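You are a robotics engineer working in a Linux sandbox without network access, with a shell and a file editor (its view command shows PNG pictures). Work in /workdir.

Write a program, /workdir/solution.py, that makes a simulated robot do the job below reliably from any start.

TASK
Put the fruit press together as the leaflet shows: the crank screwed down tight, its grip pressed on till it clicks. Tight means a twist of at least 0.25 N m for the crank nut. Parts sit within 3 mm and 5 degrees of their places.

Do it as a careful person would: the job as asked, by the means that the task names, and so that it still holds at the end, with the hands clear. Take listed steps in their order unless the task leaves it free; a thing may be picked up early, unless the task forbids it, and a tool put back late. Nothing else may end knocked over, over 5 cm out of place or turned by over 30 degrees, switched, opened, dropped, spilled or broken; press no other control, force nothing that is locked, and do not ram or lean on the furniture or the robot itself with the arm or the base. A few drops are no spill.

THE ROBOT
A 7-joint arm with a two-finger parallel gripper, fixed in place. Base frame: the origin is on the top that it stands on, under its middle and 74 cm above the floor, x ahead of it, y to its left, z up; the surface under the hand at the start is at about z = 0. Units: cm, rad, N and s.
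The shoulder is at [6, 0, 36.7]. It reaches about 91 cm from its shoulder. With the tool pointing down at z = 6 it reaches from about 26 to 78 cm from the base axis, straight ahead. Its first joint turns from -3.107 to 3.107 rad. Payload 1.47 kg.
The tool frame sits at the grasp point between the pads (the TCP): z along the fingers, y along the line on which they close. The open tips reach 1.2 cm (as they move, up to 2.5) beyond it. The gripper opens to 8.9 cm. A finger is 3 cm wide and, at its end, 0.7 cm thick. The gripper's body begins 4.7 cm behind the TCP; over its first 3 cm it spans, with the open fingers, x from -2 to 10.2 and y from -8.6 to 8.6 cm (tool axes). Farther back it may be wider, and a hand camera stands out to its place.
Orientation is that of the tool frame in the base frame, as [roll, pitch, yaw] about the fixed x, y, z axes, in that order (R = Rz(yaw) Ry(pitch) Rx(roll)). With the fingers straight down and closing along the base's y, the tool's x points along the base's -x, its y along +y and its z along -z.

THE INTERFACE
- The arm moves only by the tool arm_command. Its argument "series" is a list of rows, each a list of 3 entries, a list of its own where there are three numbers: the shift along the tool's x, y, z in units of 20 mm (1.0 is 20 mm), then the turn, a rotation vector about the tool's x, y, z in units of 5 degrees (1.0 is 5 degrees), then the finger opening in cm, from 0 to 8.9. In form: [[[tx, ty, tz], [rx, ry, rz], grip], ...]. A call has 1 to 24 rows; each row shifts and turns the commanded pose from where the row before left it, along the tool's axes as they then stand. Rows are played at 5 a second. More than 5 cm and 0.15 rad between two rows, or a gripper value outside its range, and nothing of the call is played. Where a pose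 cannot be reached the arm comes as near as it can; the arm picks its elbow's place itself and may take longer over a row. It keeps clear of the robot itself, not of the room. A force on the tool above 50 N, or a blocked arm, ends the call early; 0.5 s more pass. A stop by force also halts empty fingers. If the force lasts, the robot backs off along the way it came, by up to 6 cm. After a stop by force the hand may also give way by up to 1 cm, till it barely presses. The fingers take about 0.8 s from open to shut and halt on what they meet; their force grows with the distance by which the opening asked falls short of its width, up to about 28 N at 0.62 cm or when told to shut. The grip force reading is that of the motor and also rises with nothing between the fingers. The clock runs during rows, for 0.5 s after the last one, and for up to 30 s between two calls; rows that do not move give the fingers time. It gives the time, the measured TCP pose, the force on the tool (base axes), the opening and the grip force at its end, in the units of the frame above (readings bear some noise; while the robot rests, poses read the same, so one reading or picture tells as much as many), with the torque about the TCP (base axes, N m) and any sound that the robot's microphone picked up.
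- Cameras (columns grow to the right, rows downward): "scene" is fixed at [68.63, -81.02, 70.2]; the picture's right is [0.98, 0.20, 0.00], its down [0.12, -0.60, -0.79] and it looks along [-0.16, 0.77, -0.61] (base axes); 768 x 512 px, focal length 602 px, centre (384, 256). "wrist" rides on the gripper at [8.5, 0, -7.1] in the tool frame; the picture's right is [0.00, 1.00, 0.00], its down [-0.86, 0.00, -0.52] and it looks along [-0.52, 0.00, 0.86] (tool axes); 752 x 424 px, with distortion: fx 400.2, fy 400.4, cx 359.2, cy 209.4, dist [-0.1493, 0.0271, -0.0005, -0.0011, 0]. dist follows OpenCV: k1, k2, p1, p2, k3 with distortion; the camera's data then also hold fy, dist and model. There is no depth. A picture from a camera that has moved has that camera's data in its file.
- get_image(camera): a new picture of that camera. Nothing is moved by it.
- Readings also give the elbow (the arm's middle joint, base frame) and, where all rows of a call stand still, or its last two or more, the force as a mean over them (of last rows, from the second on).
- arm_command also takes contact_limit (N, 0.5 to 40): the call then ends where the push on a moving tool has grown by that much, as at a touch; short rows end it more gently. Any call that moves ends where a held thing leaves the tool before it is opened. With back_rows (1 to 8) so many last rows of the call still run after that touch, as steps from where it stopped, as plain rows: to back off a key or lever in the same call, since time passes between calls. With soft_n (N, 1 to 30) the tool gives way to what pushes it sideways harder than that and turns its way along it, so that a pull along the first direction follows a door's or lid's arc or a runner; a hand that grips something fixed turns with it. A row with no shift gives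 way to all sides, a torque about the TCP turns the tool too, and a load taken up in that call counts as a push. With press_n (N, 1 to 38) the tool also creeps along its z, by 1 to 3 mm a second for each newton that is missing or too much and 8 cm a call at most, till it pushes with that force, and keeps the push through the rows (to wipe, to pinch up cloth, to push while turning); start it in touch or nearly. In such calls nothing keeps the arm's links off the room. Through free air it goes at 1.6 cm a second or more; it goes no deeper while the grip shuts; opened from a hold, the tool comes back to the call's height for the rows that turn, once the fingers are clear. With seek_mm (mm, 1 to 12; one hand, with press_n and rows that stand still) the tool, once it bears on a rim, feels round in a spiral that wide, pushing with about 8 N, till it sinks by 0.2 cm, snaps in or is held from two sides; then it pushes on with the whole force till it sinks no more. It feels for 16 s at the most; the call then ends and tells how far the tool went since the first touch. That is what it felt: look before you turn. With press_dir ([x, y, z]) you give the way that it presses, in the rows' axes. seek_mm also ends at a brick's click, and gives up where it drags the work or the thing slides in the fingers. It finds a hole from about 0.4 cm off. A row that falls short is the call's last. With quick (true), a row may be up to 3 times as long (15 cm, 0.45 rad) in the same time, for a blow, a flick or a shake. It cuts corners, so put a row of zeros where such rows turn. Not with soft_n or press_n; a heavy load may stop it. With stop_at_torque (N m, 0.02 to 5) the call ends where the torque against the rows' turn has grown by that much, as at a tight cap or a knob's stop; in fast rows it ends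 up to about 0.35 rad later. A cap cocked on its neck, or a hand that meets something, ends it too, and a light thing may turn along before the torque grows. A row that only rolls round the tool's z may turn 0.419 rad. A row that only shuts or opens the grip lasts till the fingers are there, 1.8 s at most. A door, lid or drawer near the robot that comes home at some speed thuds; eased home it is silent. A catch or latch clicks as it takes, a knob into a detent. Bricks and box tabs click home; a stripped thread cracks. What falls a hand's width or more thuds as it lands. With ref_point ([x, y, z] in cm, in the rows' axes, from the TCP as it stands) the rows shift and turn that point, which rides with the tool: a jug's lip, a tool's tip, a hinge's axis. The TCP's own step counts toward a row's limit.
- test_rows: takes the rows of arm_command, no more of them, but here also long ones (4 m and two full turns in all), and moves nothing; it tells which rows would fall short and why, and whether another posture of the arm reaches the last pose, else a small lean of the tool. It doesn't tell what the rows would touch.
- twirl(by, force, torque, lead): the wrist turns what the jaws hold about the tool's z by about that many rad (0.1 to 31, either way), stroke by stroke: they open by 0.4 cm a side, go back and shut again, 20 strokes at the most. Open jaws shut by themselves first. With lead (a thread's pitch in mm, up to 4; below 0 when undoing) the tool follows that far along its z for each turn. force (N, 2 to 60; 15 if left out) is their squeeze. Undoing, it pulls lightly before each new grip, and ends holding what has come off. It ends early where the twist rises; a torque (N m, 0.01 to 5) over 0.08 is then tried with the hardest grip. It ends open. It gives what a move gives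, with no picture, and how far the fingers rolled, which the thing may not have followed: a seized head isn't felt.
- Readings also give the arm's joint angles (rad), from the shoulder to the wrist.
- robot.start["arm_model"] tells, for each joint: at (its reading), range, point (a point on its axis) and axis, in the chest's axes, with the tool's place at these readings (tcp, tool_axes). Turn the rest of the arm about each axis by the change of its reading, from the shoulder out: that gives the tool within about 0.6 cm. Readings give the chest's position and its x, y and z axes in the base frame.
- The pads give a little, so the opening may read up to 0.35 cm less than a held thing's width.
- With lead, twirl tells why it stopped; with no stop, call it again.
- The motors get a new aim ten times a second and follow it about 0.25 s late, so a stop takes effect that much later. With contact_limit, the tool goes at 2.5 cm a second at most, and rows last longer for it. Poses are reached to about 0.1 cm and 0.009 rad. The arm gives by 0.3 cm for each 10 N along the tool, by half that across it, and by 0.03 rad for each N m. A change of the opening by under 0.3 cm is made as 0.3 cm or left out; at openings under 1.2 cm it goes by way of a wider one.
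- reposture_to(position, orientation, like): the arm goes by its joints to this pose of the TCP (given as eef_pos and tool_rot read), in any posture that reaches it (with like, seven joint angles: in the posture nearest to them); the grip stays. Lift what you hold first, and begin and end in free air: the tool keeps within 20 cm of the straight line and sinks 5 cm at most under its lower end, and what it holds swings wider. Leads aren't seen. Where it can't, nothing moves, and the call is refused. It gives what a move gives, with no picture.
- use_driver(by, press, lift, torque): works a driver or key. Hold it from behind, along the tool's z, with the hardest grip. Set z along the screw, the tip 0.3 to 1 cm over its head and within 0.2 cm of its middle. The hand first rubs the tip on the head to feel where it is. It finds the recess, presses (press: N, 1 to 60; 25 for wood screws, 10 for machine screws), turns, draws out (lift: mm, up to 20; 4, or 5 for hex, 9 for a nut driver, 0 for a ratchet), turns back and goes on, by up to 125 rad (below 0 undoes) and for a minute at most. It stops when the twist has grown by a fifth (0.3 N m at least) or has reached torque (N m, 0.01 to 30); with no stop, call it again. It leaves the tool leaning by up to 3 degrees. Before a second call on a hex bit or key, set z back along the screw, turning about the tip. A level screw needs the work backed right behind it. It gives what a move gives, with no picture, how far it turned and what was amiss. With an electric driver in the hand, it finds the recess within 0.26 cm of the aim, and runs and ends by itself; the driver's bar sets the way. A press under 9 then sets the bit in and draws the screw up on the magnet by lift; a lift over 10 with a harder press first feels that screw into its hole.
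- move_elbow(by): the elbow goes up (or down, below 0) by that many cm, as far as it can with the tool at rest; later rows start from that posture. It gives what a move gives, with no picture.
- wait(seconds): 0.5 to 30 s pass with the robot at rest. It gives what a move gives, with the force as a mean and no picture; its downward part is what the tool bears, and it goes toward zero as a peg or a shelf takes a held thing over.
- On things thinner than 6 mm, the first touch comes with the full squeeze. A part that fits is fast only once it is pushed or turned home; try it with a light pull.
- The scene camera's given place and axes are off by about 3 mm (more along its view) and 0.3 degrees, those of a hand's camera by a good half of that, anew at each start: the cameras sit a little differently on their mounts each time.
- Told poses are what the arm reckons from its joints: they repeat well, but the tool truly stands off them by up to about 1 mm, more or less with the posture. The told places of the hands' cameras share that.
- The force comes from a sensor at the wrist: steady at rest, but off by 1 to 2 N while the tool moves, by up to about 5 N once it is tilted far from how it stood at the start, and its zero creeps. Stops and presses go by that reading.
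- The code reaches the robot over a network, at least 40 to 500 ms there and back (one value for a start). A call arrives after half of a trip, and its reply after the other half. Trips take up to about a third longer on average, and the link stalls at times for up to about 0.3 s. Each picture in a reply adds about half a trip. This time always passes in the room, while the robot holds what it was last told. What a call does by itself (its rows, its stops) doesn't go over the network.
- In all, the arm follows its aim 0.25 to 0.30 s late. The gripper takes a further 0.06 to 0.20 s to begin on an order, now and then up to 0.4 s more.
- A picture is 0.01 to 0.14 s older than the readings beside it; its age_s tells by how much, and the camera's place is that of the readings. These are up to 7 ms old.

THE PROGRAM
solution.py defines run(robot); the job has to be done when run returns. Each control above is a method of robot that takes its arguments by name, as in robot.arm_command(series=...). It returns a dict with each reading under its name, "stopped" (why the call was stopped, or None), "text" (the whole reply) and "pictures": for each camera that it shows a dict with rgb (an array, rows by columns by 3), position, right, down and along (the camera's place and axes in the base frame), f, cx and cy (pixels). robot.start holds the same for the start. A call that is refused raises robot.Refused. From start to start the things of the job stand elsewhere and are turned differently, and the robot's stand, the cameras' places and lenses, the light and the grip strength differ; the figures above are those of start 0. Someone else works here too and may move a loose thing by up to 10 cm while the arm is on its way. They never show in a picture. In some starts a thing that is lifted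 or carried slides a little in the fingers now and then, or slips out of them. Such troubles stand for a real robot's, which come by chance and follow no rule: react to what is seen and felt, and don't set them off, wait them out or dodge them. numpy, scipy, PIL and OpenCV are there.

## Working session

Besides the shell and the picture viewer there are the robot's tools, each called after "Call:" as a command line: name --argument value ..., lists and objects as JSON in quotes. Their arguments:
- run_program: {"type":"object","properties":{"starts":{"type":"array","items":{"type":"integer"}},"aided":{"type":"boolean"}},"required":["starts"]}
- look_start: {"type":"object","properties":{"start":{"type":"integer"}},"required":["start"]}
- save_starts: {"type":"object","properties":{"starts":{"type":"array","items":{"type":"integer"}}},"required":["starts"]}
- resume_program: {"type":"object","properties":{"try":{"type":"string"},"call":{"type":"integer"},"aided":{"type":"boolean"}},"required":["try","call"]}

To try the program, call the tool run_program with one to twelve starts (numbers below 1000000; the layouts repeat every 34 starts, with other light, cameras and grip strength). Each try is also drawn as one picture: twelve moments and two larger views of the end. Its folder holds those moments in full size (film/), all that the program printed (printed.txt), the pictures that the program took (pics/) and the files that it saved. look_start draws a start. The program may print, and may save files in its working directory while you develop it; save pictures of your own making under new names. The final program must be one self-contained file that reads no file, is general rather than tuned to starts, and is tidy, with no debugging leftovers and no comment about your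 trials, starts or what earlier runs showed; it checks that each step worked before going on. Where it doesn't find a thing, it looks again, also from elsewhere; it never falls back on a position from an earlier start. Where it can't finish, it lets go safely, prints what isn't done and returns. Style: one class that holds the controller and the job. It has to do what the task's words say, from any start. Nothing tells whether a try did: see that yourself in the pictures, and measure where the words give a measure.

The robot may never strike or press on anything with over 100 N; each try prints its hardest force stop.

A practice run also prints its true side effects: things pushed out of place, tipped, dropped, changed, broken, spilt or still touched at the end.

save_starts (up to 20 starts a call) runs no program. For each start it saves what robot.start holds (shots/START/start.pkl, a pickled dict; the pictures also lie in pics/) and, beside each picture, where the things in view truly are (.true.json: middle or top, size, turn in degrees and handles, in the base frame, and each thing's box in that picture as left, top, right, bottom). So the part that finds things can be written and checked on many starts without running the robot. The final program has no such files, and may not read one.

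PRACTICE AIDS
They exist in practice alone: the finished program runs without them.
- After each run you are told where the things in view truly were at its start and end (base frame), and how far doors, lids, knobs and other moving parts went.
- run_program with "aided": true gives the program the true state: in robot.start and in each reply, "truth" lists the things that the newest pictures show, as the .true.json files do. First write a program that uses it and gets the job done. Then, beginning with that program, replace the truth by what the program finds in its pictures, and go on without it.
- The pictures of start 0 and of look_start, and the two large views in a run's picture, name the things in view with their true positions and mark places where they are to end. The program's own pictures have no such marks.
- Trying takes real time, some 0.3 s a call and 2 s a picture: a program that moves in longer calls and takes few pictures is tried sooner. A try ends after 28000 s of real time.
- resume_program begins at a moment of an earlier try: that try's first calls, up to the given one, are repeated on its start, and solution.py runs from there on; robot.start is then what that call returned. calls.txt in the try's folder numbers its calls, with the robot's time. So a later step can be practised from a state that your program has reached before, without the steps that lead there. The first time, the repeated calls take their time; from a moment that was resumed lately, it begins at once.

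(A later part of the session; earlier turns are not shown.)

```bash
cd /workdir; cat src/42_search.py src/44_board.py src/60_motion.py
```

```text
# ------------------------------------------------------------------------------------------------ searching

CELL = 0.4


def edge_map(view, colour):
    """For each of eight directions, how many quarter pixels it is to an edge of that direction next to the colour."""
    key = ("edges", colour)
    if key not in view.maps:
        light = cv2.GaussianBlur(view.light, (0, 0), 0.8)
        tones = (light @ TONES) / (light.mean(2, keepdims=True) + np.float32(0.15))
        tones[..., 0] = np.log(light.mean(2) + 0.15)
        slopes = np.stack([cv2.Sobel(tones, cv2.CV_32F, *order) / 8 for order in ((1, 0), (0, 1))])
        slopes = np.take_along_axis(slopes, (slopes ** 2).sum(0).argmax(2)[None, ..., None], 3)[..., 0]
        edges = cv2.Canny(*(slopes * 5000).astype(np.int16), 40, 80, L2gradient=True) > 0
        if colour:
            edges &= cv2.dilate(colour_mask(view, colour), np.ones((7, 7))) > 0.5
        sector = np.arctan2(slopes[0], -slopes[1]) * 8 / np.pi
        gaps = (cv2.distanceTransform(np.uint8(~edges | (np.abs((sector - k + 4) % 8 - 4) > 0.9)), cv2.DIST_L2, 3)
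                for k in range(8))
        view.maps[key] = np.stack([np.uint8(4 * np.minimum(gap, 63)) for gap in gaps])
    return view.maps[key]


def edge_merit(model, frames, views, colour, tolerance):
    """For each of many frames, the share of a shape's edges that the pictures show within a tolerance."""
    if len(frames) > 2000:
        return np.concatenate([edge_merit(model, half, views, colour, tolerance) for half in np.array_split(frames, 2)])
    index = spread_out(model.points, 72)
    frames, local = frames.astype(np.float32), model.points[index].astype(np.float32)
    ends = apply(frames, np.vstack([local, local + 0.1 * model.tangents[index]]).astype(np.float32))
    total, whole = 0, 0.3 * len(index) / 4
    for view in views:
        sight = unit(apply(inverse(frames), view.frame[None, :3, 3]) - local)
        f1, f2 = np.einsum("npk,pk->np", sight, model.n1[index]), np.einsum("npk,pk->np", sight, model.n2[index])
        weight = np.where((f1 * f2 < 0) | (~model.crease[index] & (np.abs(f1 + f2) < 0.4)), 1,
                          0.4 * (model.crease[index] & (np.minimum(f1, f2) > 0.2)))
        pixels, depth = project(view, ends)
        pixels, along, depth = pixels[:, :len(index)], pixels[:, len(index):] - pixels[:, :len(index)], depth[:, :len(index)]
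        weight = weight * in_picture(view, pixels, depth)
        u, v = (np.clip(np.rint(pixels[..., k]), 0, view.rgb.shape[1 - k] - 1).astype(int) for k in (0, 1))
        sector = np.rint(np.arctan2(along[..., 1], along[..., 0]) * 8 / np.pi).astype(int) % 8
        gaps = edge_map(view, colour)[sector, v, u] / 4 / (1 + tolerance * view.focal[0] / np.maximum(depth, 1))
        total, whole = total + (weight * np.exp(-gaps ** 2)).sum(1), whole + weight.sum(1)
    return total / whole


def occupancy(views, colour, low, counts, solid_things):
    """For each cell of a box, how surely the pictures agree that something of the colour is in it."""
    points = (low + CELL * grid(*map(np.arange, counts))).astype(np.float32)
    masks = [cv2.dilate(colour_mask(view, colour), np.ones((3, 3))) for view in views]
    members = np.array([np.concatenate([look_up(view, mask, chunk) for chunk in np.array_split(points, 16)])
                        for view, mask in zip(views, masks)])
    some = np.flatnonzero(np.nansum(members, 0) > 1.2)
    members, cells = members[:, some], np.zeros(len(points), np.float32)
    for row, view in zip(members, views):
        for solids, frame in view.screens:
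            row[hidden(points[some], view.frame[:3, 3], solids, frame)] = np.nan
    if len(some):
        cells[some] = (np.nansum(members, 0) / (np.isfinite(members).sum(0) + 0.25)) ** 3
        cells[some] *= distances(points[some], solid_things) > -0.1
    return cells.reshape(counts)


def distinct(part, frames, merit, size, count):
    """The best frames, but only one of those that lie within about size of each other."""
    axes = frames[:, :3, 0 if part is PARTS["nut"] else 2]
    middles = apply(frames, np.array([part.middle, part.core.mean(0)]))
    keys = np.rint(np.hstack([middles.reshape(-1, 6), axes * np.roll(axes, 1, 1) * part.reach, axes ** 2 * part.reach / 2]) / size)
    order = np.argsort(-merit)
    _, first = np.unique(keys[order] @ 97.0 ** np.arange(12) % 1e15 + keys[order] @ np.sqrt(np.arange(2, 14)), return_index=True)
    return frames[order[np.sort(first)][:count]]


def propose(part, views, low, high, solid_things, count, random):
    """Rough frames at which a part may lie within a box: those that fill the colour's space and match its edges."""
    counts = np.ceil((high - low) / CELL).astype(int)
    border = int(2 * part.reach / CELL) + 3
    cells = np.pad(occupancy(views, part.colour, low, counts, solid_things), border)
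    origin, strides = low - border * CELL, np.array(cells.strides) // cells.itemsize
    anchors = np.argwhere(cells > 0.3)
    anchors = anchors[random.permutation(len(anchors))[:8000]]
    frames, fills, cells, starts = [], [], cells.ravel(), anchors @ strides
    for rot in part.rests:
        offsets = np.rint((part.core - part.core[0]) @ rot.T / CELL).astype(int) @ strides
        fill = cells[starts[:, None] + offsets].mean(1)
        good = np.flatnonzero(fill > 0.3)
        frames.append(pose(origin + CELL * anchors[good] - rot @ part.core[0], rot))
        fills.append(fill[good] + random.uniform(0, 0.05, len(good)))
    frames = np.concatenate(frames)
    if not len(frames):
        return frames
    frames = distinct(part, frames, np.concatenate(fills), 1.0, 150 * count)
    for tolerance, size, keep, copies in ((0.4, 1.5, 20, 5), (0.28, 1.5, 8, 8), (0.18, 2.0, 4, 12), (0.12, 2.0, 2, 0)):
        fill = cells[np.clip(np.rint((apply(frames, part.core) - origin) / CELL).astype(int) @ strides, 0, len(cells) - 1)]
        merit = np.sqrt(fill.mean(1)) * edge_merit(part.shape, frames, views, part.colour, tolerance)
        frames = distinct(part, frames, merit, size, keep * count)
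        steps = random.normal(0, 0.6 * tolerance, (copies * len(frames), 6)) * ([1] * 3 + [1.5 / part.reach] * 3)
        if copies:
            middles = np.repeat(frames, copies, 0) @ pose(part.middle)
            frames = np.concatenate([frames, nudged(middles, steps) @ pose(-part.middle)])
    return frames


def screens_of(things):
    return [(PARTS[thing.kind].screens, thing.frame) for thing in things]


def new_thing(kind, frame, quality=1.0):
    return Record(kind=kind, frame=frame, quality=quality, tries=0)


def middle(thing):
    return apply(thing.frame, PARTS[thing.kind].middle[None])[0]


def bulk_of(things):
    return sum((placed(PARTS[thing.kind].bulk, thing.frame) for thing in things), [])


def top_points(thing):
    """Points on top of a thing, first those by which it can best be slid along: low and near its middle."""
    part = PARTS[thing.kind]
    core = apply(thing.frame, part.core)
    columns = np.vstack([core, (core + core[0]) / 2])[:, None] + np.arange(12, -0.1, -0.05)[:, None] * Z
    inside = distances(columns, bulk_of([thing])) < 0
    tops = columns[np.arange(len(columns)), inside.argmax(1)][inside.any(1)]
    return tops[np.argsort(norm((tops - middle(thing))[:, :2]) + 0.5 * tops[:, 2])]


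def quality(part, frame, views, screens=()):
    """From 0 to 1, how well the pictures bear out a part at a frame; less if little of it is in sight."""
    share, found = support(part.shape, frame, views, part.colour, screens).T
    return (share * found).sum() / (share.sum() + 0.1)


def overlap(part, frame, obstacles):
    return (distances(apply(frame, part.core), obstacles) < 0).mean()


def detect(kind, views, low, high, solid_things, others, count, random):
    """Up to count parts of a kind within a box, the surest first. Others are parts that are known to be there."""
    part, found = PARTS[kind], []
    taken = solid_things + bulk_of(others)
    for _ in range(3):
        screens, before = screens_of(others + found), len(found)
        frames = propose(part, views, low, high, taken, 3 + 2 * (count - before), random)
        frames = [fit(part.shape, frame, views, part.colour, (5, 4, 3, 2, 2, 1.5), screens=screens) for frame in frames]
        scored = [(quality(part, frame, views, screens), frame) for frame in frames]
        scored.sort(key=lambda pair: -pair[0])
        for score, frame in scored:
            if score > max(0.5, scored[0][0] - 0.2) and len(found) < count and overlap(part, frame, taken) < 0.12:
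                found.append(new_thing(kind, frame, score))
                taken = taken + placed(part.bulk, frame)
        if len(found) in (before, count):
            break
    return found


def find_pan(views):
    """Roughly where the pan's axis meets the table, from its red disc; None if no picture shows it."""
    disc = np.vstack([lathe([(r, SLOT_TOP)], count) for r, count in ((1.5, 6), (3.5, 12), (6, 12), (8.5, 16))])
    places = grid(np.arange(-60, 90), np.arange(-80, 80), [0])
    reds = np.max([look_up(view, colour_mask(view, "red"), places[:, None] + disc, 0).mean(1) for view in views], 0)
    best = (reds > reds.max() - 0.02) & (norm(places - places[reds.argmax()]) < 4)
    return places[best].mean(0) if reds.max() > 0.8 else None


def paleness(frames, rim, outward, views):
    """For each frame, how much paler the pictures are just inside a rim than just outside it."""
    merit = 0
    for view in views:
        logs = np.log(cv2.GaussianBlur(view.light, (0, 0), 1.5) + 0.02)
        inner, outer = (look_up(view, 2 * logs[..., 1] - logs[..., 0], apply(frames, rim + k * outward)) for k in (-1, 1))
        merit = merit + np.nan_to_num(np.clip(inner - outer, -0.3, 0.3)).mean(1)
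    return merit


def best_fit(model, frames, merit, views, screens=()):
    """Fits a level shape from the most promising frames. Gives the best result and how well its edges match."""
    hold = stiffness(np.array([2, 2, 0.1]), np.array([0.005, 0.005, 0.2]))
    fits = [fit(model, frame, views, None, (10, 8, 6, 4, 3, 2), (frame, hold), screens)
            for frame in frames[np.argsort(-merit)[:5]]]
    found = [support(model, frame, views, None, screens, 3).prod(1).max() for frame in fits]
    return fits[np.argmax(found)], max(found)


def find_board(pan, views):
    """The board's frame. It lies about the pan, with the spout's side toward the robot."""
    guesses = grid((-1.5, 0, 1.5), (-1.5, 0, 1.5), np.arange(0, 360, 1.5) * DEG)
    frames = pose(pan + guesses * [1, 1, 0], spin(guesses[:, 2], 2))
    frames = frames[apply(inverse(frames), SHOULDER[None])[:, 0, 1] < 0]
    sides = [(grid(spaced(-40, 40, 3), [y], [1]), way * Y) for y, way in zip(BOARD_BOX[1], (-1, 1))]
    sides += [(grid([x], spaced(-11, 16, 3), [1]), way * X) for x, way in zip(BOARD_BOX[0], (-1, 1))]
    rim, outward = np.vstack([s for s, _ in sides]), np.vstack([way + 0 * s for s, way in sides])
    return best_fit(BOARD, frames, paleness(frames, rim, 2 * outward, views), views, [(PAN_SOLIDS, pose(pan))])


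def find_leaflet(board, views):
    """The leaflet's frame. It stands behind the board."""
    guesses = grid(np.arange(-45, 45.1, 1.5), np.arange(16, 32.1, 1.0), np.arange(-20, 21, 5) * DEG)
    frames = board @ pose(guesses * [1, 1, 0], spin(guesses[:, 2], 2))
    rim = spread_out(LEAFLET.points, 40)
    outward = np.cross(LEAFLET.tangents[rim], LEAFLET.n1[rim])
    return best_fit(LEAFLET, frames, paleness(frames, LEAFLET.points[rim], outward, views), views)


def fit_pan(board, view):
    """The pan's frame as one close picture shows it, and how well its edges match."""
    steps = grid(spaced(-1.5, 1.5, 0.25), spaced(-1.5, 1.5, 0.25), (-0.4, 0, 0.4), [0], [0], (-0.03, 0, 0.03))
    frames = nudged(board, steps)
    frame = frames[edge_merit(PAN, frames, [view], None, 0.2).argmax()]
    frame = fit(PAN, frame, [view], windows=(5, 4, 3, 2, 2, 1.5))
    return frame, support(PAN, frame, [view])[0, 1]


def calibrate(board, cameras, pans):
    """The board's frame and the error of the camera's mount that make the pan stand still in all pictures."""
    marks = np.vstack([lathe([(7, SLOT_TOP)], 4), [[0, 0, SPINDLE_TOP]]])
    seen = apply(inverse(cameras) @ pans, marks)

    def frames(values):
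        return nudged(board, values[:6] * [1, 1, 1, 0, 0, 1]), nudged(np.eye(4), values[6:])

    def misses(values):
        frame, error = frames(values)
        return np.concatenate([(apply(cameras @ error, seen) - apply(frame, marks)).ravel() / 0.1, [frame[2, 3] / 0.03],
                               values[3:5], values[6:9] / 0.2, values[9:] / 0.003])

    board = pose(board[:3, 3], spin(np.arctan2(board[1, 0], board[0, 0]), 2))
    return frames(least_squares(misses, np.zeros(12), loss="soft_l1", f_scale=1.5).x)


def board_colour(spots, views):
    """The colour of the bare board, from spots on it of which some are covered or shaded."""
    colours = []
    for view in views:
        pixels, depth = project(view, spots)
        colours.append(sample(view.light, pixels)[in_picture(view, pixels, depth)])
    colours = np.concatenate(colours)
    greenness = np.log((colours[:, 1] + 0.02) / (colours[:, 0] + 0.02))
    colours = colours[(greenness > np.percentile(greenness, 40)) & (colours[:, 1] > np.percentile(colours[:, 1], 45))]
    return np.median(colours, 0)


# ------------------------------------------------------------------------------------------------ the job

ABOVE_PARTS = [block((-200, 200), (-200, 200), (-50, 13))]
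ABOVE_ALL = [block((-200, 200), (-200, 200), (-50, 24))]
AIR = 2.5
ARM_MARGIN = 1.0
STAND_OFF = 5.0
STARTING_TURN = 0.5
CRANK_OPENING, CRANK_PLAY = 3.6, 0.58
TIGHT = 0.5
DABS = np.vstack([0 * Z, 0.14 * heading(np.arange(6) * np.pi / 3), 0.27 * heading(np.arange(12) * np.pi / 6)])


class PressBuilder:
    """Moves the arm, looks through the cameras and builds the press."""

    def __init__(self, robot):
        self.robot, self.clicked = robot, False
        self.note(robot.start)
        self.aim, self.opening = self.tool, WIDE_OPEN
        self.mount = inverse(self.tool) @ make_view(robot.start["pictures"]["wrist"]).frame
        self.corrections = {"wrist": np.eye(4), "scene": np.eye(4)}
        self.whites = {}
        self.random = np.random.default_rng(0)
        self.board = self.pan = self.leaflet = self.held = None
        self.room = ABOVE_ALL + STAND
        self.loose, self.built = [], []
        self.last_seen, self.unseen = {}, {}

    # Moving

    def note(self, reply):
        self.tool = pose(reply["eef_pos"], Rotation.from_euler("xyz", reply["tool_rot"]).as_matrix())
        self.joints = np.array(reply["joint angles"], float)
        self.force, self.moment = np.array(reply["wrist_force"], float), np.array(reply["moment"], float)
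        self.width, self.stopped, self.reply = reply["gripper_width"], reply.get("stopped") or "", reply["text"]
        self.listen(reply)
        if "left the tool" in self.stopped:
            self.lose_held()

    def listen(self, reply):
        """Keeps track of whether a push fit has clicked home and not popped off again."""
        heard = " ".join(line for line in reply["text"].splitlines() if line.startswith("heard"))
        self.clicked = (self.clicked or "click" in heard or "snap" in heard) and "pop" not in heard

    def lose_held(self):
        if self.held is not None:
            self.last_seen[self.held.kind] = np.append(self.tool[:2, 3], 2)
        self.held = None

    def play(self, goals, **options):
        """Takes the tool through closely spaced poses. Tells whether it got to the last without a stop."""
        for first in range(0, len(goals), 24):
            rows = []
            for goal in goals[first:first + 24]:
                step, self.aim = inverse(self.aim) @ goal, goal
                rows.append([(step[:3, 3] / 2).tolist(), (to_vector(step[:3, :3]) / DEG / 5).tolist(), float(self.opening)])
            self.note(self.robot.arm_command(series=rows, **options))
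            ended = bool(self.stopped) or "out of reach" in self.reply
            if ended or "press_n" in options or norm(self.tool[:3, 3] - self.aim[:3, 3]) > 0.3 + 0.035 * norm(self.force):
                self.aim = self.tool
            if ended:
                return False
        return True

    def line(self, goal, step=2.0, turn=0.1, **options):
        """Goes straight to a pose; in shorter steps where the folded arm halts by itself."""
        for share in (1, 0.4, 0.2):
            arrived = self.play(between(self.aim, goal, share * step, share * turn), **options)
            if "robot's body" not in self.stopped:
                break
        return arrived

    def shift(self, vector, step=2.0, **options):
        return self.line(shifted(self.aim, vector), step, **options)

    def roll(self, angle, step, **options):
        return self.play(self.aim @ turned(np.linspace(0, angle, int(abs(angle) / step) + 2)[1:]), **options)

    def rest(self, rows=3, **options):
        return self.play([self.aim] * rows, **options)

    def downward(self, force):
        """The options for pressing straight down."""
        return {"press_n": force, "press_dir": (-self.aim[2, :3]).tolist()}

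    def fingers(self, opening):
        self.opening = float(np.clip(opening, 0, WIDE_OPEN))
        self.rest(1)

    def obstacles(self, without=None):
        return (self.room + bulk_of(thing for thing in self.built if thing is not without)
                + swollen(bulk_of(thing for thing in self.loose if thing is not without), 0.12))

    def airspace(self):
        """What a move through free air has to stay away from."""
        press = [] if self.pan is None else placed([drum(6.0, (0, SPINDLE_TOP))], self.pan)
        return self.room + ABOVE_PARTS + press + bulk_of(self.built + self.loose)

    def cloud(self):
        """Balls around the hand and what it holds."""
        if self.held is None:
            return rough_hand_balls(self.opening)
        return np.vstack([rough_hand_balls(self.width), balls(apply(self.held.in_hand, PARTS[self.held.kind].skin), 0.2)])

    def leeway(self, joints, cloud, obstacles):
        """How much room the arm and the hand have in each posture. A held thing is kept over the table."""
        tools = tool_pose(joints)
        gaps = np.minimum(arm_clearance(joints, cloud, obstacles), clearance(cloud, tools, obstacles))
        return gaps if self.held is None else np.minimum(gaps, (inverse(self.board) @ tools)[..., 1, 3] + 28)

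    def choose_postures(self, tool, cloud, obstacles, margin):
        """The postures for a tool pose that keep the arm clear, with their costs, the best first."""
        joints = postures(tool)
        if not len(joints):
            return joints, np.zeros(0)
        gaps = arm_clearance(joints, cloud, obstacles)
        costs = awkwardness(joints) + 0.15 * np.maximum(5 - gaps, 0) + 0.12 * norm(joints - self.joints)
        order = [k for k in np.argsort(costs) if gaps[k] > margin]
        return joints[order], costs[order]

    def find_route(self, goal):
        """Postures between which the joints can move evenly from here to the goal, or None."""
        cloud, obstacles, start = self.cloud(), self.airspace(), self.joints
        slack = np.minimum(self.leeway(np.array([start, goal]), cloud, obstacles) - 0.3, AIR)

        def free(a, b):
            path = np.linspace(a, b, int(np.abs(b - a).max() / 0.07) + 3)
            needed = np.minimum(slack[0] + 2 * norm(path - start), slack[1] + 2 * norm(path - goal))
            return all((self.leeway(path[k::3], cloud, obstacles) > np.minimum(needed[k::3], AIR)).all() for k in range(3))

        if free(start, goal):
            return [goal]
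        for spread in (0.3, 0.7):
            vias = start + self.random.uniform(0, 1, (200, 1)) * (goal - start) + self.random.normal(0, spread, (200, 7))
            vias = vias[(joint_room(vias) > 0.15) & (vias[:, 3] > 0.4)]
            vias = vias[self.leeway(vias, cloud, obstacles) > AIR + 1.5]
            firsts, lasts = [], []
            for via in vias[np.argsort(norm(vias - start) + norm(vias - goal))][:40]:
                ahead, behind = free(start, via), free(via, goal)
                if ahead and behind:
                    return [via, goal]
                firsts, lasts = firsts + [via] * ahead, lasts + [via] * behind
            pairs = sorted(((a, b) for a in firsts for b in lasts),
                           key=lambda pair: norm(np.diff([start, *pair, goal], axis=0)).sum())
            for a, b in pairs[:40]:
                if free(a, b):
                    return [a, b, goal]
        return None

    def headroom(self, tool, cloud):
        """How far the tool has to rise from a pose to be in free air."""
        rises = np.arange(0, 36, 1.0)
        gaps = clearance(cloud, shifted(tool + 0 * rises[:, None, None], rises[:, None] * Z), self.airspace())
        return rises[(gaps > min(AIR, gaps.max()) - 0.2).argmax()]

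    def get_clear(self):
        """Takes the hand up into free air. Where something is over it, it steps back or aside first."""
        cloud, hand, obstacles = self.cloud(), hand_balls(self.width), self.obstacles()
        ways = (-self.tool[:3, 2], unit((self.tool[:3, 3] - SHOULDER) * [1, 1, 0]), self.tool[:3, 0], -self.tool[:3, 0])
        steps = [0 * Z] + [length * way for length in (2, 5) for way in ways]
        for _ in range(4):
            if self.board is None or self.headroom(self.aim, cloud) == 0:
                return True
            asides = [shifted(self.aim, step) for step in steps]
            tops = [shifted(aside, self.headroom(aside, cloud) * Z) for aside in asides]
            gaps = np.array([clearance(hand, np.concatenate([np.linspace(self.aim, a, 5), np.linspace(a, top, 24)]),
                                       obstacles, 2.0).min() for a, top in zip(asides, tops)])
            k = (gaps > min(gaps.max() - 0.05, 0.3)).argmax()
            care = {"contact_limit": 12} if gaps[k] < 1.5 else {}
            if not steps.pop(k).any() or self.line(asides[k], 1.0, **care):
                self.line(tops[k], 3.0, **care)
        return self.headroom(self.aim, cloud) == 0

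    def reposture(self, joints, tool):
        """Goes to a nearby posture and its tool pose: by the joints or, if that is refused, by the same way in rows."""
        try:
            self.note(self.robot.reposture_to(position=tool[:3, 3].tolist(), like=joints.tolist(),
                                              orientation=Rotation.from_matrix(tool[:3, :3]).as_euler("xyz").tolist()))
        except self.robot.Refused:
            way = [self.aim, *tool_pose(np.linspace(self.joints, joints, 7)[1:-1]), tool]
            return self.play(sum((between(a, b, 3.0, 0.12) for a, b in zip(way, way[1:])), []))
        self.aim = self.tool if self.stopped else tool
        return not self.stopped

    def travel(self, goal, tool):
        """Goes through free air to a posture and its tool pose."""
        self.get_clear()
        route = self.find_route(goal)
        for stop in route or []:
            for joints in np.linspace(self.joints, stop, int(np.abs(stop - self.joints).max() / 1.0) + 2)[1:]:
                if not self.reposture(joints, tool if np.allclose(joints, goal) else tool_pose(joints)):
                    return False
        return route is not None

    def go(self, tool):
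        """Goes to a tool pose in free air, in any good posture."""
        cloud, obstacles = self.cloud(), self.airspace()
        if clearance(cloud, tool, obstacles) < AIR:
            return False
        joints, _ = self.choose_postures(tool, cloud, obstacles, AIR)
        return len(joints) > 0 and self.travel(joints[0], tool)
```

```bash
cd /workdir; cat src/62_looking.py src/63_finding.py src/64_planning.py
```

```text
    # Looking

    def snap(self, camera="wrist"):
        reply = self.robot.get_image(camera=camera)
        self.listen(reply)
        return self.develop(camera, reply["pictures"][camera])

    def develop(self, camera, picture):
        view = make_view(picture)
        view.tool = view.frame @ inverse(self.mount) if camera == "wrist" else self.tool
        view.camera, view.told = camera, view.frame
        view.hand = (finger_solids(max(self.width - 0.4, 0)), view.tool)
        return self.update(view)

    def update(self, view):
        """Brings a view in line with what is known about its camera and about the room."""
        view.frame = view.told @ self.corrections[view.camera]
        view.white, view.maps = self.whites.get(view.camera, view.white), {}
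        view.screens = [view.hand, (STAND_SOLIDS, np.eye(4))]
        view.screens += [] if self.board is None else [(PAN_SOLIDS, self.pan), (BOARD.solids[1:], self.board)]
        view.screens += [] if self.leaflet is None else [(LEAFLET_SOLIDS, self.leaflet)]
        return view

    def viewpoints(self, target, distance):
        """Tool poses from which the hand's camera sees a point, its lines of sight, and how unhandy each is."""
        azimuth, elevation, roll = (grid(np.arange(0, 360, 30), (84, 70, 58, 45, 32), np.arange(-135, 181, 45)) * DEG).T
        along = heading(azimuth) * np.cos(elevation)[:, None] - Z * np.sin(elevation)[:, None]
        down = heading(azimuth) * np.sin(elevation)[:, None] + Z * np.cos(elevation)[:, None]
        rots = np.stack([np.cross(down, along), down, along], 2) @ spin(roll, 2) @ spin(-0.08, 0)
        tools = pose(target - distance * along, rots) @ inverse(self.mount)
        rays = target - along[:, None] * np.linspace(3, distance, 16)[:, None]
        blocked = distances(rays, self.room[1:]).min(1) < 0.5
        costs = (unhandiness(tools) + 0.15 * norm(tools[:, :3, 0] - self.tool[:3, 0])
                 + 1.5 * np.maximum(50 * DEG - elevation, 0) + 4 * blocked)
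        keep = clearance(self.cloud(), tools, self.airspace()) > AIR
        return tools[keep], along[keep], costs[keep]

    def look(self, target, distance, count=1, earlier=()):
        """Pictures of a point from sides that differ from each other and from those of earlier pictures."""
        views = []
        options = [self.viewpoints(target, distance + farther) for farther in (0, 7, 15)]
        tools, along, costs = (np.concatenate(column) for column in zip(*options))
        costs += 0.06 * (norm((tools @ self.mount)[:, :3, 3] - target) - distance)
        for _ in range(count):
            sights = [unit(target - view.frame[:3, 3]) for view in [*earlier, *views]]
            alike = sum(2.5 * np.exp(-(norm(along - sight) / 0.6) ** 2) for sight in sights)
            for k in np.argsort(costs + alike)[:150]:
                costs[k] = np.inf
                if self.go(tools[k]):
                    views.append(self.snap())
                    break
        return views

    def on_board(self, x, y, z=0.0):
        return apply(self.board, np.array([[x, y, z]], float))[0]

    def on_press(self, height):
        return self.pan[:3, 3] + height * Z

    def furnish(self):
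        self.room = TABLE + STAND + placed(BOARD_BULK + SURROUNDINGS, self.board) + placed(PAN_BULK, self.pan)
        if self.leaflet is None:
            self.room += placed([block((-60, 60), (18, 40), (0, 27))], self.board)
        else:
            self.room += placed(LEAFLET_BULK, self.leaflet)

    def find_workplace(self):
        """Finds the board, the pan and the leaflet, and measures how the cameras really sit."""
        views = [self.develop(camera, picture) for camera, picture in self.robot.start["pictures"].items()]
        self.shift((max(44 - self.tool[2, 3], 0)) * Z)
        pan, first = find_pan(views), self.joints
        for turn in (0.6, -0.6, 1.2, -1.2):
            joints = first + turn * np.eye(7)[0]
            if pan is None and self.travel(joints, tool_pose(joints)):
                views = [self.snap("scene"), self.snap()]
                pan = find_pan(views)
        if pan is None:
            return False
        for _ in range(3):
            views += self.look(pan, 48, 1, views) + [self.snap("scene")]
            self.board, found = find_board(pan, views)
            self.pan = self.board
            if found > 0.7:
                break
        else:
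            return False
        self.furnish()
        return self.measure_pan(views) and self.measure_leaflet(views)

    def measure_pan(self, views):
        close = self.look(self.on_board(0, 0, 7), 26, 5)
        for view in close:
            view.screens = [view.hand]
        fits = [(view.told, *fit_pan(self.board, view)) for view in close]
        fits = [(camera, pan) for camera, pan, found in fits if found > 0.75]
        if len(fits) < 3:
            return False
        self.board, self.corrections["wrist"] = calibrate(self.board, *np.swapaxes(fits, 0, 1))
        self.pan = self.board
        spots = apply(self.board, grid(spaced(-41, 41, 1), spaced(-12, 17, 1), [BOARD_TOP]))
        spots = spots[norm(spots - self.board[:3, 3]) > 13]
        for camera in self.corrections:
            self.whites[camera] = board_colour(spots, [view for view in views + close if view.camera == camera])
        self.furnish()
        return True

    def measure_leaflet(self, views):
        views = [self.update(view) for view in views]
        for attempt in range(4):
            leaflet, found = find_leaflet(self.board, views)
            if attempt and found > 0.7:
                self.leaflet = leaflet
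                self.furnish()
                break
            views += self.look(apply(leaflet, np.array([[0, 4, 10]]))[0], 45, 1, views[-attempt:] if attempt else [])
        return True

    # Keeping track of the parts

    def missing(self, kind):
        return PARTS[kind].count - sum(thing.kind == kind for thing in self.loose + self.built + [self.held] if thing)

    def remeasure(self, thing, views, windows=(6, 4, 3, 2, 2, 1.5), hold=stiffness(0.5, 0.15)):
        """Fits a known thing to new pictures. Gives its frame and, per picture, how much is in sight and found."""
        part = PARTS[thing.kind]
        screens = screens_of(other for other in self.loose + self.built if other is not thing)
        prior = (thing.frame, about(hold, middle(thing) - thing.frame[:3, 3]))
        frame = fit(part.shape, thing.frame, views, part.colour, windows, prior, screens)
        return frame, support(part.shape, frame, views, part.colour, screens).T

    def take_stock(self, centre, radius, views):
        """Measures the loose things near a point anew, forgets those that are gone and looks for missing ones."""
        for thing in [thing for thing in self.loose if norm(middle(thing) - centre) < radius]:
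            frame, (share, found) = self.remeasure(thing, views)
            if share.sum() > 0.8:
                thing.frame, thing.quality = frame, share @ found / (share.sum() + 0.1)
                if thing.quality < 0.55:
                    self.forget(thing)
        low, high = np.append(centre[:2] - radius, 0.2), np.append(centre[:2] + radius, min(centre[2] + 15, 28))
        for kind in PARTS:
            if self.missing(kind) > 0:
                self.loose += detect(kind, views, low, high, self.room + swollen(STAND, 1.0), self.loose + self.built,
                                     self.missing(kind), self.random)

    def forget(self, thing):
        self.loose = [other for other in self.loose if other is not thing]
        self.built = [other for other in self.built if other is not thing]
        self.last_seen[thing.kind] = middle(thing)

    def inspect(self, centre, radius, distance, count):
        views = self.look(centre, distance, count)
        if len(views) > 1:
            self.take_stock(centre, radius, views)

    def survey(self):
        self.inspect(self.on_board(28, 2, 2), 27, 38, 3)
        self.inspect(self.on_board(-26, 4, 2), 29, 38, 4)
        self.unseen = {kind: self.missing(kind) for kind in PARTS}
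        return True

    def search(self, kind):
        """Looks over the table, from where a kind of part was last seen outward, till one more turns up."""
        known = sum(thing.kind == kind for thing in self.loose)
        start = self.last_seen.get(kind, self.on_board(-28 if kind in ("stave", "washer", "grip") else 28, 4, 2))
        centres = apply(self.board, grid(np.arange(-54, 55, 18), (-26, -8, 10, 28), [2]))
        centres = centres[(distances(centres + 6 * Z, self.room[1:]) > 0) & (norm((centres - SHOULDER)[:, :2]) < 88)]
        for centre in [start, *centres[np.argsort(norm(centres - start))]]:
            self.inspect(centre, 17, 31, 3)
            if sum(thing.kind == kind for thing in self.loose) > known:
                break
        self.unseen[kind] = self.missing(kind)

    # Keeping track of the press, which stands loose on the board

    def press_shape(self):
        return joined([(PAN, PAN.solids, np.eye(4))]
                      + [(PARTS[thing.kind].shape, PARTS[thing.kind].screens, inverse(self.pan) @ thing.frame)
                         for thing in self.built])

    def fit_press(self, model, frame, views, hold):
        """Fits the press to pictures. Gives its frame, how much of it is in sight and the share of that found."""
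        for view in views:
            view.screens = [view.hand] + screens_of(self.loose)
            view.screens += [(PARTS[self.held.kind].screens, view.tool @ self.held.in_hand)] if self.held else []
        frame = fit(model, frame, views, None, (10, 8, 6, 4, 3, 2, 2), (frame, hold))
        share, found = support(model, frame, views, slack=2.5).T
        return frame, share.sum(), share @ found / (share.sum() + 1e-6)

    def press_offset(self, view):
        """By how much the press stands off its known place as the hand sees it now; None if it isn't there."""
        frame, share, found = self.fit_press(self.press_shape(), self.pan, [view], stiffness(0.15, 0.002))
        offset = frame[:3, 3] - self.pan[:3, 3]
        if share > 0.15 and (found < 0.35 or norm(offset) > 0.5):
            return None
        return offset * (share > 0.08 and found > 0.5)

    def find_press(self):
        """Measures anew where the press stands."""
        views, model = self.look(self.on_press(8), 34, 3), self.press_shape()
        frames = nudged(self.pan, grid(spaced(-11, 11, 0.6), spaced(-11, 11, 0.6), [0], [0], [0], spaced(-0.3, 0.3, 0.1)))
        frames = [self.pan, *frames[np.argsort(-edge_merit(model, frames, views, None, 0.4))[:4]]]
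        hold = stiffness(np.array([1, 1, 0.001]), np.array([1e-4, 1e-4, 0.1]))
        frame, _, found = max((self.fit_press(model, frame, views, hold) for frame in frames), key=lambda result: result[2])
        if found > 0.45:
            for thing in self.built + [thing for thing in self.loose if norm((middle(thing) - self.pan[:3, 3])[:2]) < 9]:
                thing.frame = frame @ inverse(self.pan) @ thing.frame
            self.pan = frame
            self.furnish()

    # Planning

    def rate(self, frames, grasps, widths, obstacles):
        """All grasps on a part at all frames: the tool's poses, the openings to come and go with, and the costs,
        which are infinite where the hand has no room."""
        tools = frames[:, None] @ grasps
        costs, openings = unhandiness(tools), np.zeros(tools.shape[:2])
        costs[norm(tools[..., :3, 3] - HAND_LENGTH * tools[..., :3, 2] - SHOULDER) > 78] = np.inf
        for width in np.unique(widths):
            left = np.nonzero((widths == width) & np.isfinite(costs))
            for gap, penalty in ((0, None), (2.2, 0.0), (1.4, 0.3), (0.8, 1.0)):
                if not len(left[0]):
                    break
                room = np.minimum(clearance(finger_balls(width + gap), tools[left], obstacles, 1.0),
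                                  clearance(body_balls(width + gap), tools[left], obstacles, 1.5) - 0.2)
                fits = tuple(index[room > 0.04] for index in left)
                if gap:
                    openings[fits] = width + gap
                    costs[fits] += penalty + 0.5 * ramp(room[room > 0.04], 0.3, 0)
                left = tuple(index[room <= 0.04] for index in left) if gap else fits
        return tools, openings, np.where(openings > 0, costs, np.inf)

    def plan_visit(self, part, frame, tool, opening, obstacles, picking):
        """How to get to a grasp and away again: the empty hand moves along its fingers, the full one straight up
        or down. Gives the posture to begin in and the poses on the way, or None."""
        empty = rough_hand_balls(opening)
        full = np.vstack([empty, balls(apply(inverse(tool) @ frame, part.skin), 0.2)])
        back = tool @ pose(-STAND_OFF * Z)
        over, above = shifted(back, self.headroom(back, empty) * Z), shifted(tool, self.headroom(tool, full) * Z)
        way = np.concatenate([np.linspace(a, b, 6)[1:] for a, b in ((tool, back), (back, over))])
        if clearance(hand_balls(opening), way, obstacles, 1.0).min() < 0.04:
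            return None
        if clearance(body_balls(opening), np.linspace(tool, above, 10), obstacles, 1.0).min() < 0.1:
            return None
        joints, costs = self.choose_postures(tool, empty, obstacles, ARM_MARGIN)
        for _ in range(3):
            if not len(joints):
                break
            legs = [follow(joints[0], above), follow(joints[0], back)]
            legs.append(None if legs[1] is None else follow(legs[1][-1], over))
            if (all(leg is not None for leg in legs)
                    and arm_clearance(np.concatenate(legs), empty, obstacles).min() > ARM_MARGIN
                    and arm_clearance(np.array([legs[0][-1], legs[2][-1]]), full, self.airspace()).min() > 1.0):
                return Record(frame=frame, tool=tool, opening=opening, back=back, cost=costs[0],
                              start=over if picking else above, joints=legs[2 if picking else 0][-1])
            unlike = norm(joints - joints[0]) > 0.7
            joints, costs = joints[unlike], costs[unlike]
        return None

    def best_visit(self, part, frames, rated, obstacles, picking):
        """The cheapest way to use one grasp at any of the frames, or None."""
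        tools, openings, costs = rated
        best = None
        for k in np.argsort(costs)[:12]:
            if not np.isfinite(costs[k]) or (best is not None and costs[k] > best.rating + 0.3):
                break
            visit = self.plan_visit(part, frames[k], tools[k], openings[k], obstacles, picking)
            if visit is not None:
                visit.rating, visit.cost = costs[k], costs[k] + 0.5 * visit.cost
                best = visit if best is None or visit.cost < best.cost else best
        return best

    def grasp_cost(self, thing, frame):
        """The cost of the best of the plain grasps on a thing, were it at a frame."""
        part = PARTS[thing.kind]
        plain = part.costs < 0.8
        frames = frame @ part.likenesses[::1 + len(part.likenesses) // 16]
        return (part.costs[plain] + self.rate(frames, part.grasps[plain], part.widths[plain], self.obstacles(thing))[2]).min()

    def plan_transfer(self, thing, goals):
        """The cheapest grasp that takes a thing from where it is to one of the goals, or None.
        The more often the thing was tried, the more the choice is left to chance."""
        part, obstacles = PARTS[thing.kind], self.obstacles(thing)
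        frames = thing.frame @ part.likenesses
        picks = self.rate(frames, part.grasps, part.widths, obstacles)
        index = np.flatnonzero(np.isfinite(picks[2]).any(0))
        if not len(index) or not len(goals):
            return None
        picks, puts = [column[:, index] for column in picks], self.rate(goals, part.grasps[index], part.widths[index], obstacles)
        costs = part.costs[index] + self.random.uniform(0, min(thing.tries, 3), len(index))
        ratings, best = costs + picks[2].min(0) + puts[2].min(0), None
        for k in np.argsort(ratings)[:25]:
            if not np.isfinite(ratings[k]) or (best is not None and ratings[k] > best.rating + 0.5):
                break
            pick = self.best_visit(part, frames, [column[:, k] for column in picks], obstacles, True)
            put = pick and self.best_visit(part, goals, [column[:, k] for column in puts], obstacles, False)
            if put and (best is None or costs[k] + pick.cost + put.cost < best.cost):
                best = Record(thing=thing, pick=pick, put=put, grasp=index[k], rating=ratings[k],
                              cost=costs[k] + pick.cost + put.cost)
        return best

    def plan_touch(self, thing, points, shift, tilts):
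        """How to set the shut fingers down on a thing, at one of the points, and move them on by a shift."""
        choices = grid(range(len(points)), np.arange(0, 2 * np.pi, np.pi / 8), tilts)
        tools = np.array([frame for k, angle, tilt in choices
                          for frame, _, _ in pinch(points[int(k)], PAD_CORNER if tilt else PAD_TIP, -Z, heading(angle), tilt, 0, 0)])
        costs = unhandiness(tools) + np.repeat(choices @ [0.15, 0, 0.02], 2)
        hand, rough, obstacles = hand_balls(0), rough_hand_balls(0), self.obstacles(thing)
        order = np.argsort(costs)[:600]
        order = order[clearance(hand, shifted(tools[order], 0.4 * Z), obstacles + bulk_of([thing]), 1.0) > 0.15]
        for tool in tools[order[:60]]:
            ends = [tool, shifted(tool, shift)]
            start, finish = (shifted(end, self.headroom(end, rough) * Z) for end in ends)
            way = np.concatenate([np.linspace(a, b, 12) for a, b in ((start, tool), ends, (ends[1], finish))])
            if clearance(hand, way, obstacles, 1.0).min() < 0.15:
                continue
            for joints in self.choose_postures(tool, rough, obstacles, ARM_MARGIN)[0][:1]:
                legs = [follow(joints, goal) for goal in (start, ends[1], finish)]
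                if all(leg is not None for leg in legs) and arm_clearance(np.concatenate(legs), rough, obstacles).min() > ARM_MARGIN:
                    return Record(tool=tool, start=start, joints=legs[0][-1], shift=shift)
        return None

    def plan_slide(self, thing):
        """How to slide a thing to where the fingers have room around it, or None."""
        part, obstacles = PARTS[thing.kind], self.obstacles(thing)
        points = apply(thing.frame, np.vstack([part.skin, part.core]))
        allowed = np.minimum(distances(points, obstacles), 0) - 0.12
        shifts, costs = [], []
        for way in heading(np.arange(16) * np.pi / 8) @ self.board[:3, :3].T:
            lengths = np.arange(0.5, 18.1, 0.5)
            stuck = (distances(points + lengths[:, None, None] * way, obstacles) < allowed).any(1)
            for length in (length for length in (1, 2, 3.5, 6, 9, 13, 18) if not stuck[lengths <= length].any()):
                moved = points + length * way
                lowest = moved[moved[:, 2] < moved[:, 2].min() + 0.3]
                footing = np.mean(distances(lowest, self.room) < 0.6)
                room = np.minimum(distances(moved[moved[:, 2] > moved[:, 2].mean()] + 0.6 * Z, obstacles), 1.0).min()
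                shifts.append(length * way)
                costs.append(min(self.grasp_cost(thing, shifted(thing.frame, 0.7 * length * way)), 5) / 2
                             + min(self.grasp_cost(thing, shifted(thing.frame, length * way)), 8)
                             + 0.12 * length + 2 * (1 - footing) - room + self.random.uniform(0, 0.3 * thing.tries))
        plans = (self.plan_touch(thing, top_points(thing)[:8], shifts[k], (0, 20, 40, 55)) for k in np.argsort(costs)[:6])
        return next((plan for plan in plans if plan), None)

    def free_spots(self, thing, count=3):
        """Level places with room around them, at a handy distance from the arm."""
        spots = grid(np.arange(-54, 54.1, 2), np.arange(-22, 20.1, 2), [0])
        edge = np.maximum(np.abs(spots[:, 0]) - BOARD_BOX[0][1], np.abs(spots[:, 1] - np.mean(BOARD_BOX[1])) - 16)
        spots[:, 2] = np.where(edge < 0, BOARD_TOP, 0)
        spots = apply(self.board, spots)
        size = PARTS[thing.kind].reach
        others = [o for o in self.obstacles(thing) if o.frame[2, 3] + (np.abs(o.frame[2, :3]) @ o.size) > BOARD_TOP + 0.3
                  or o.size.max() < 20]
        room = distances(spots * [1, 1, 0] + 2 * Z, others, 20.0) - size
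        costs = (np.abs(norm((spots - SHOULDER)[:, :2]) - 42) / 10) ** 2 + 0.4 * np.maximum(9 - room, 0) + 0.3 * (edge > 0)
        costs[(np.abs(edge) < size + 1.5) | (room < 1.5)] = np.inf
        out = []
        for _ in range(count):
            if np.isfinite(costs.min()):
                out.append(spots[costs.argmin()])
                costs[norm(spots - out[-1]) < 8] = np.inf
        return np.array(out).reshape(-1, 3)

    def resting_places(self, thing):
        """Where a thing can be put for a new grasp, the best first: frames, and how deep it sinks in there."""
        part = PARTS[thing.kind]
        if thing.kind == "stave":
            first_half_open = sum(other.kind == "stave" for other in self.built) < 4
            goals = stave_seats(np.concatenate([self.board @ RACK_SLOTS, self.pan @ PAN_SLOTS[:4 if first_half_open else 8]]))
            others = bulk_of(other for other in self.loose + self.built if other is not thing)
            yield goals[clearance(balls(np.vstack([part.skin, part.core]), 0), goals, others) > 0.3], TENON
        spots = pose(self.free_spots(thing))
        for stance in part.stances:
            yield (spots[:, None] @ around(16) @ stance).reshape(-1, 4, 4), 0.0
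```

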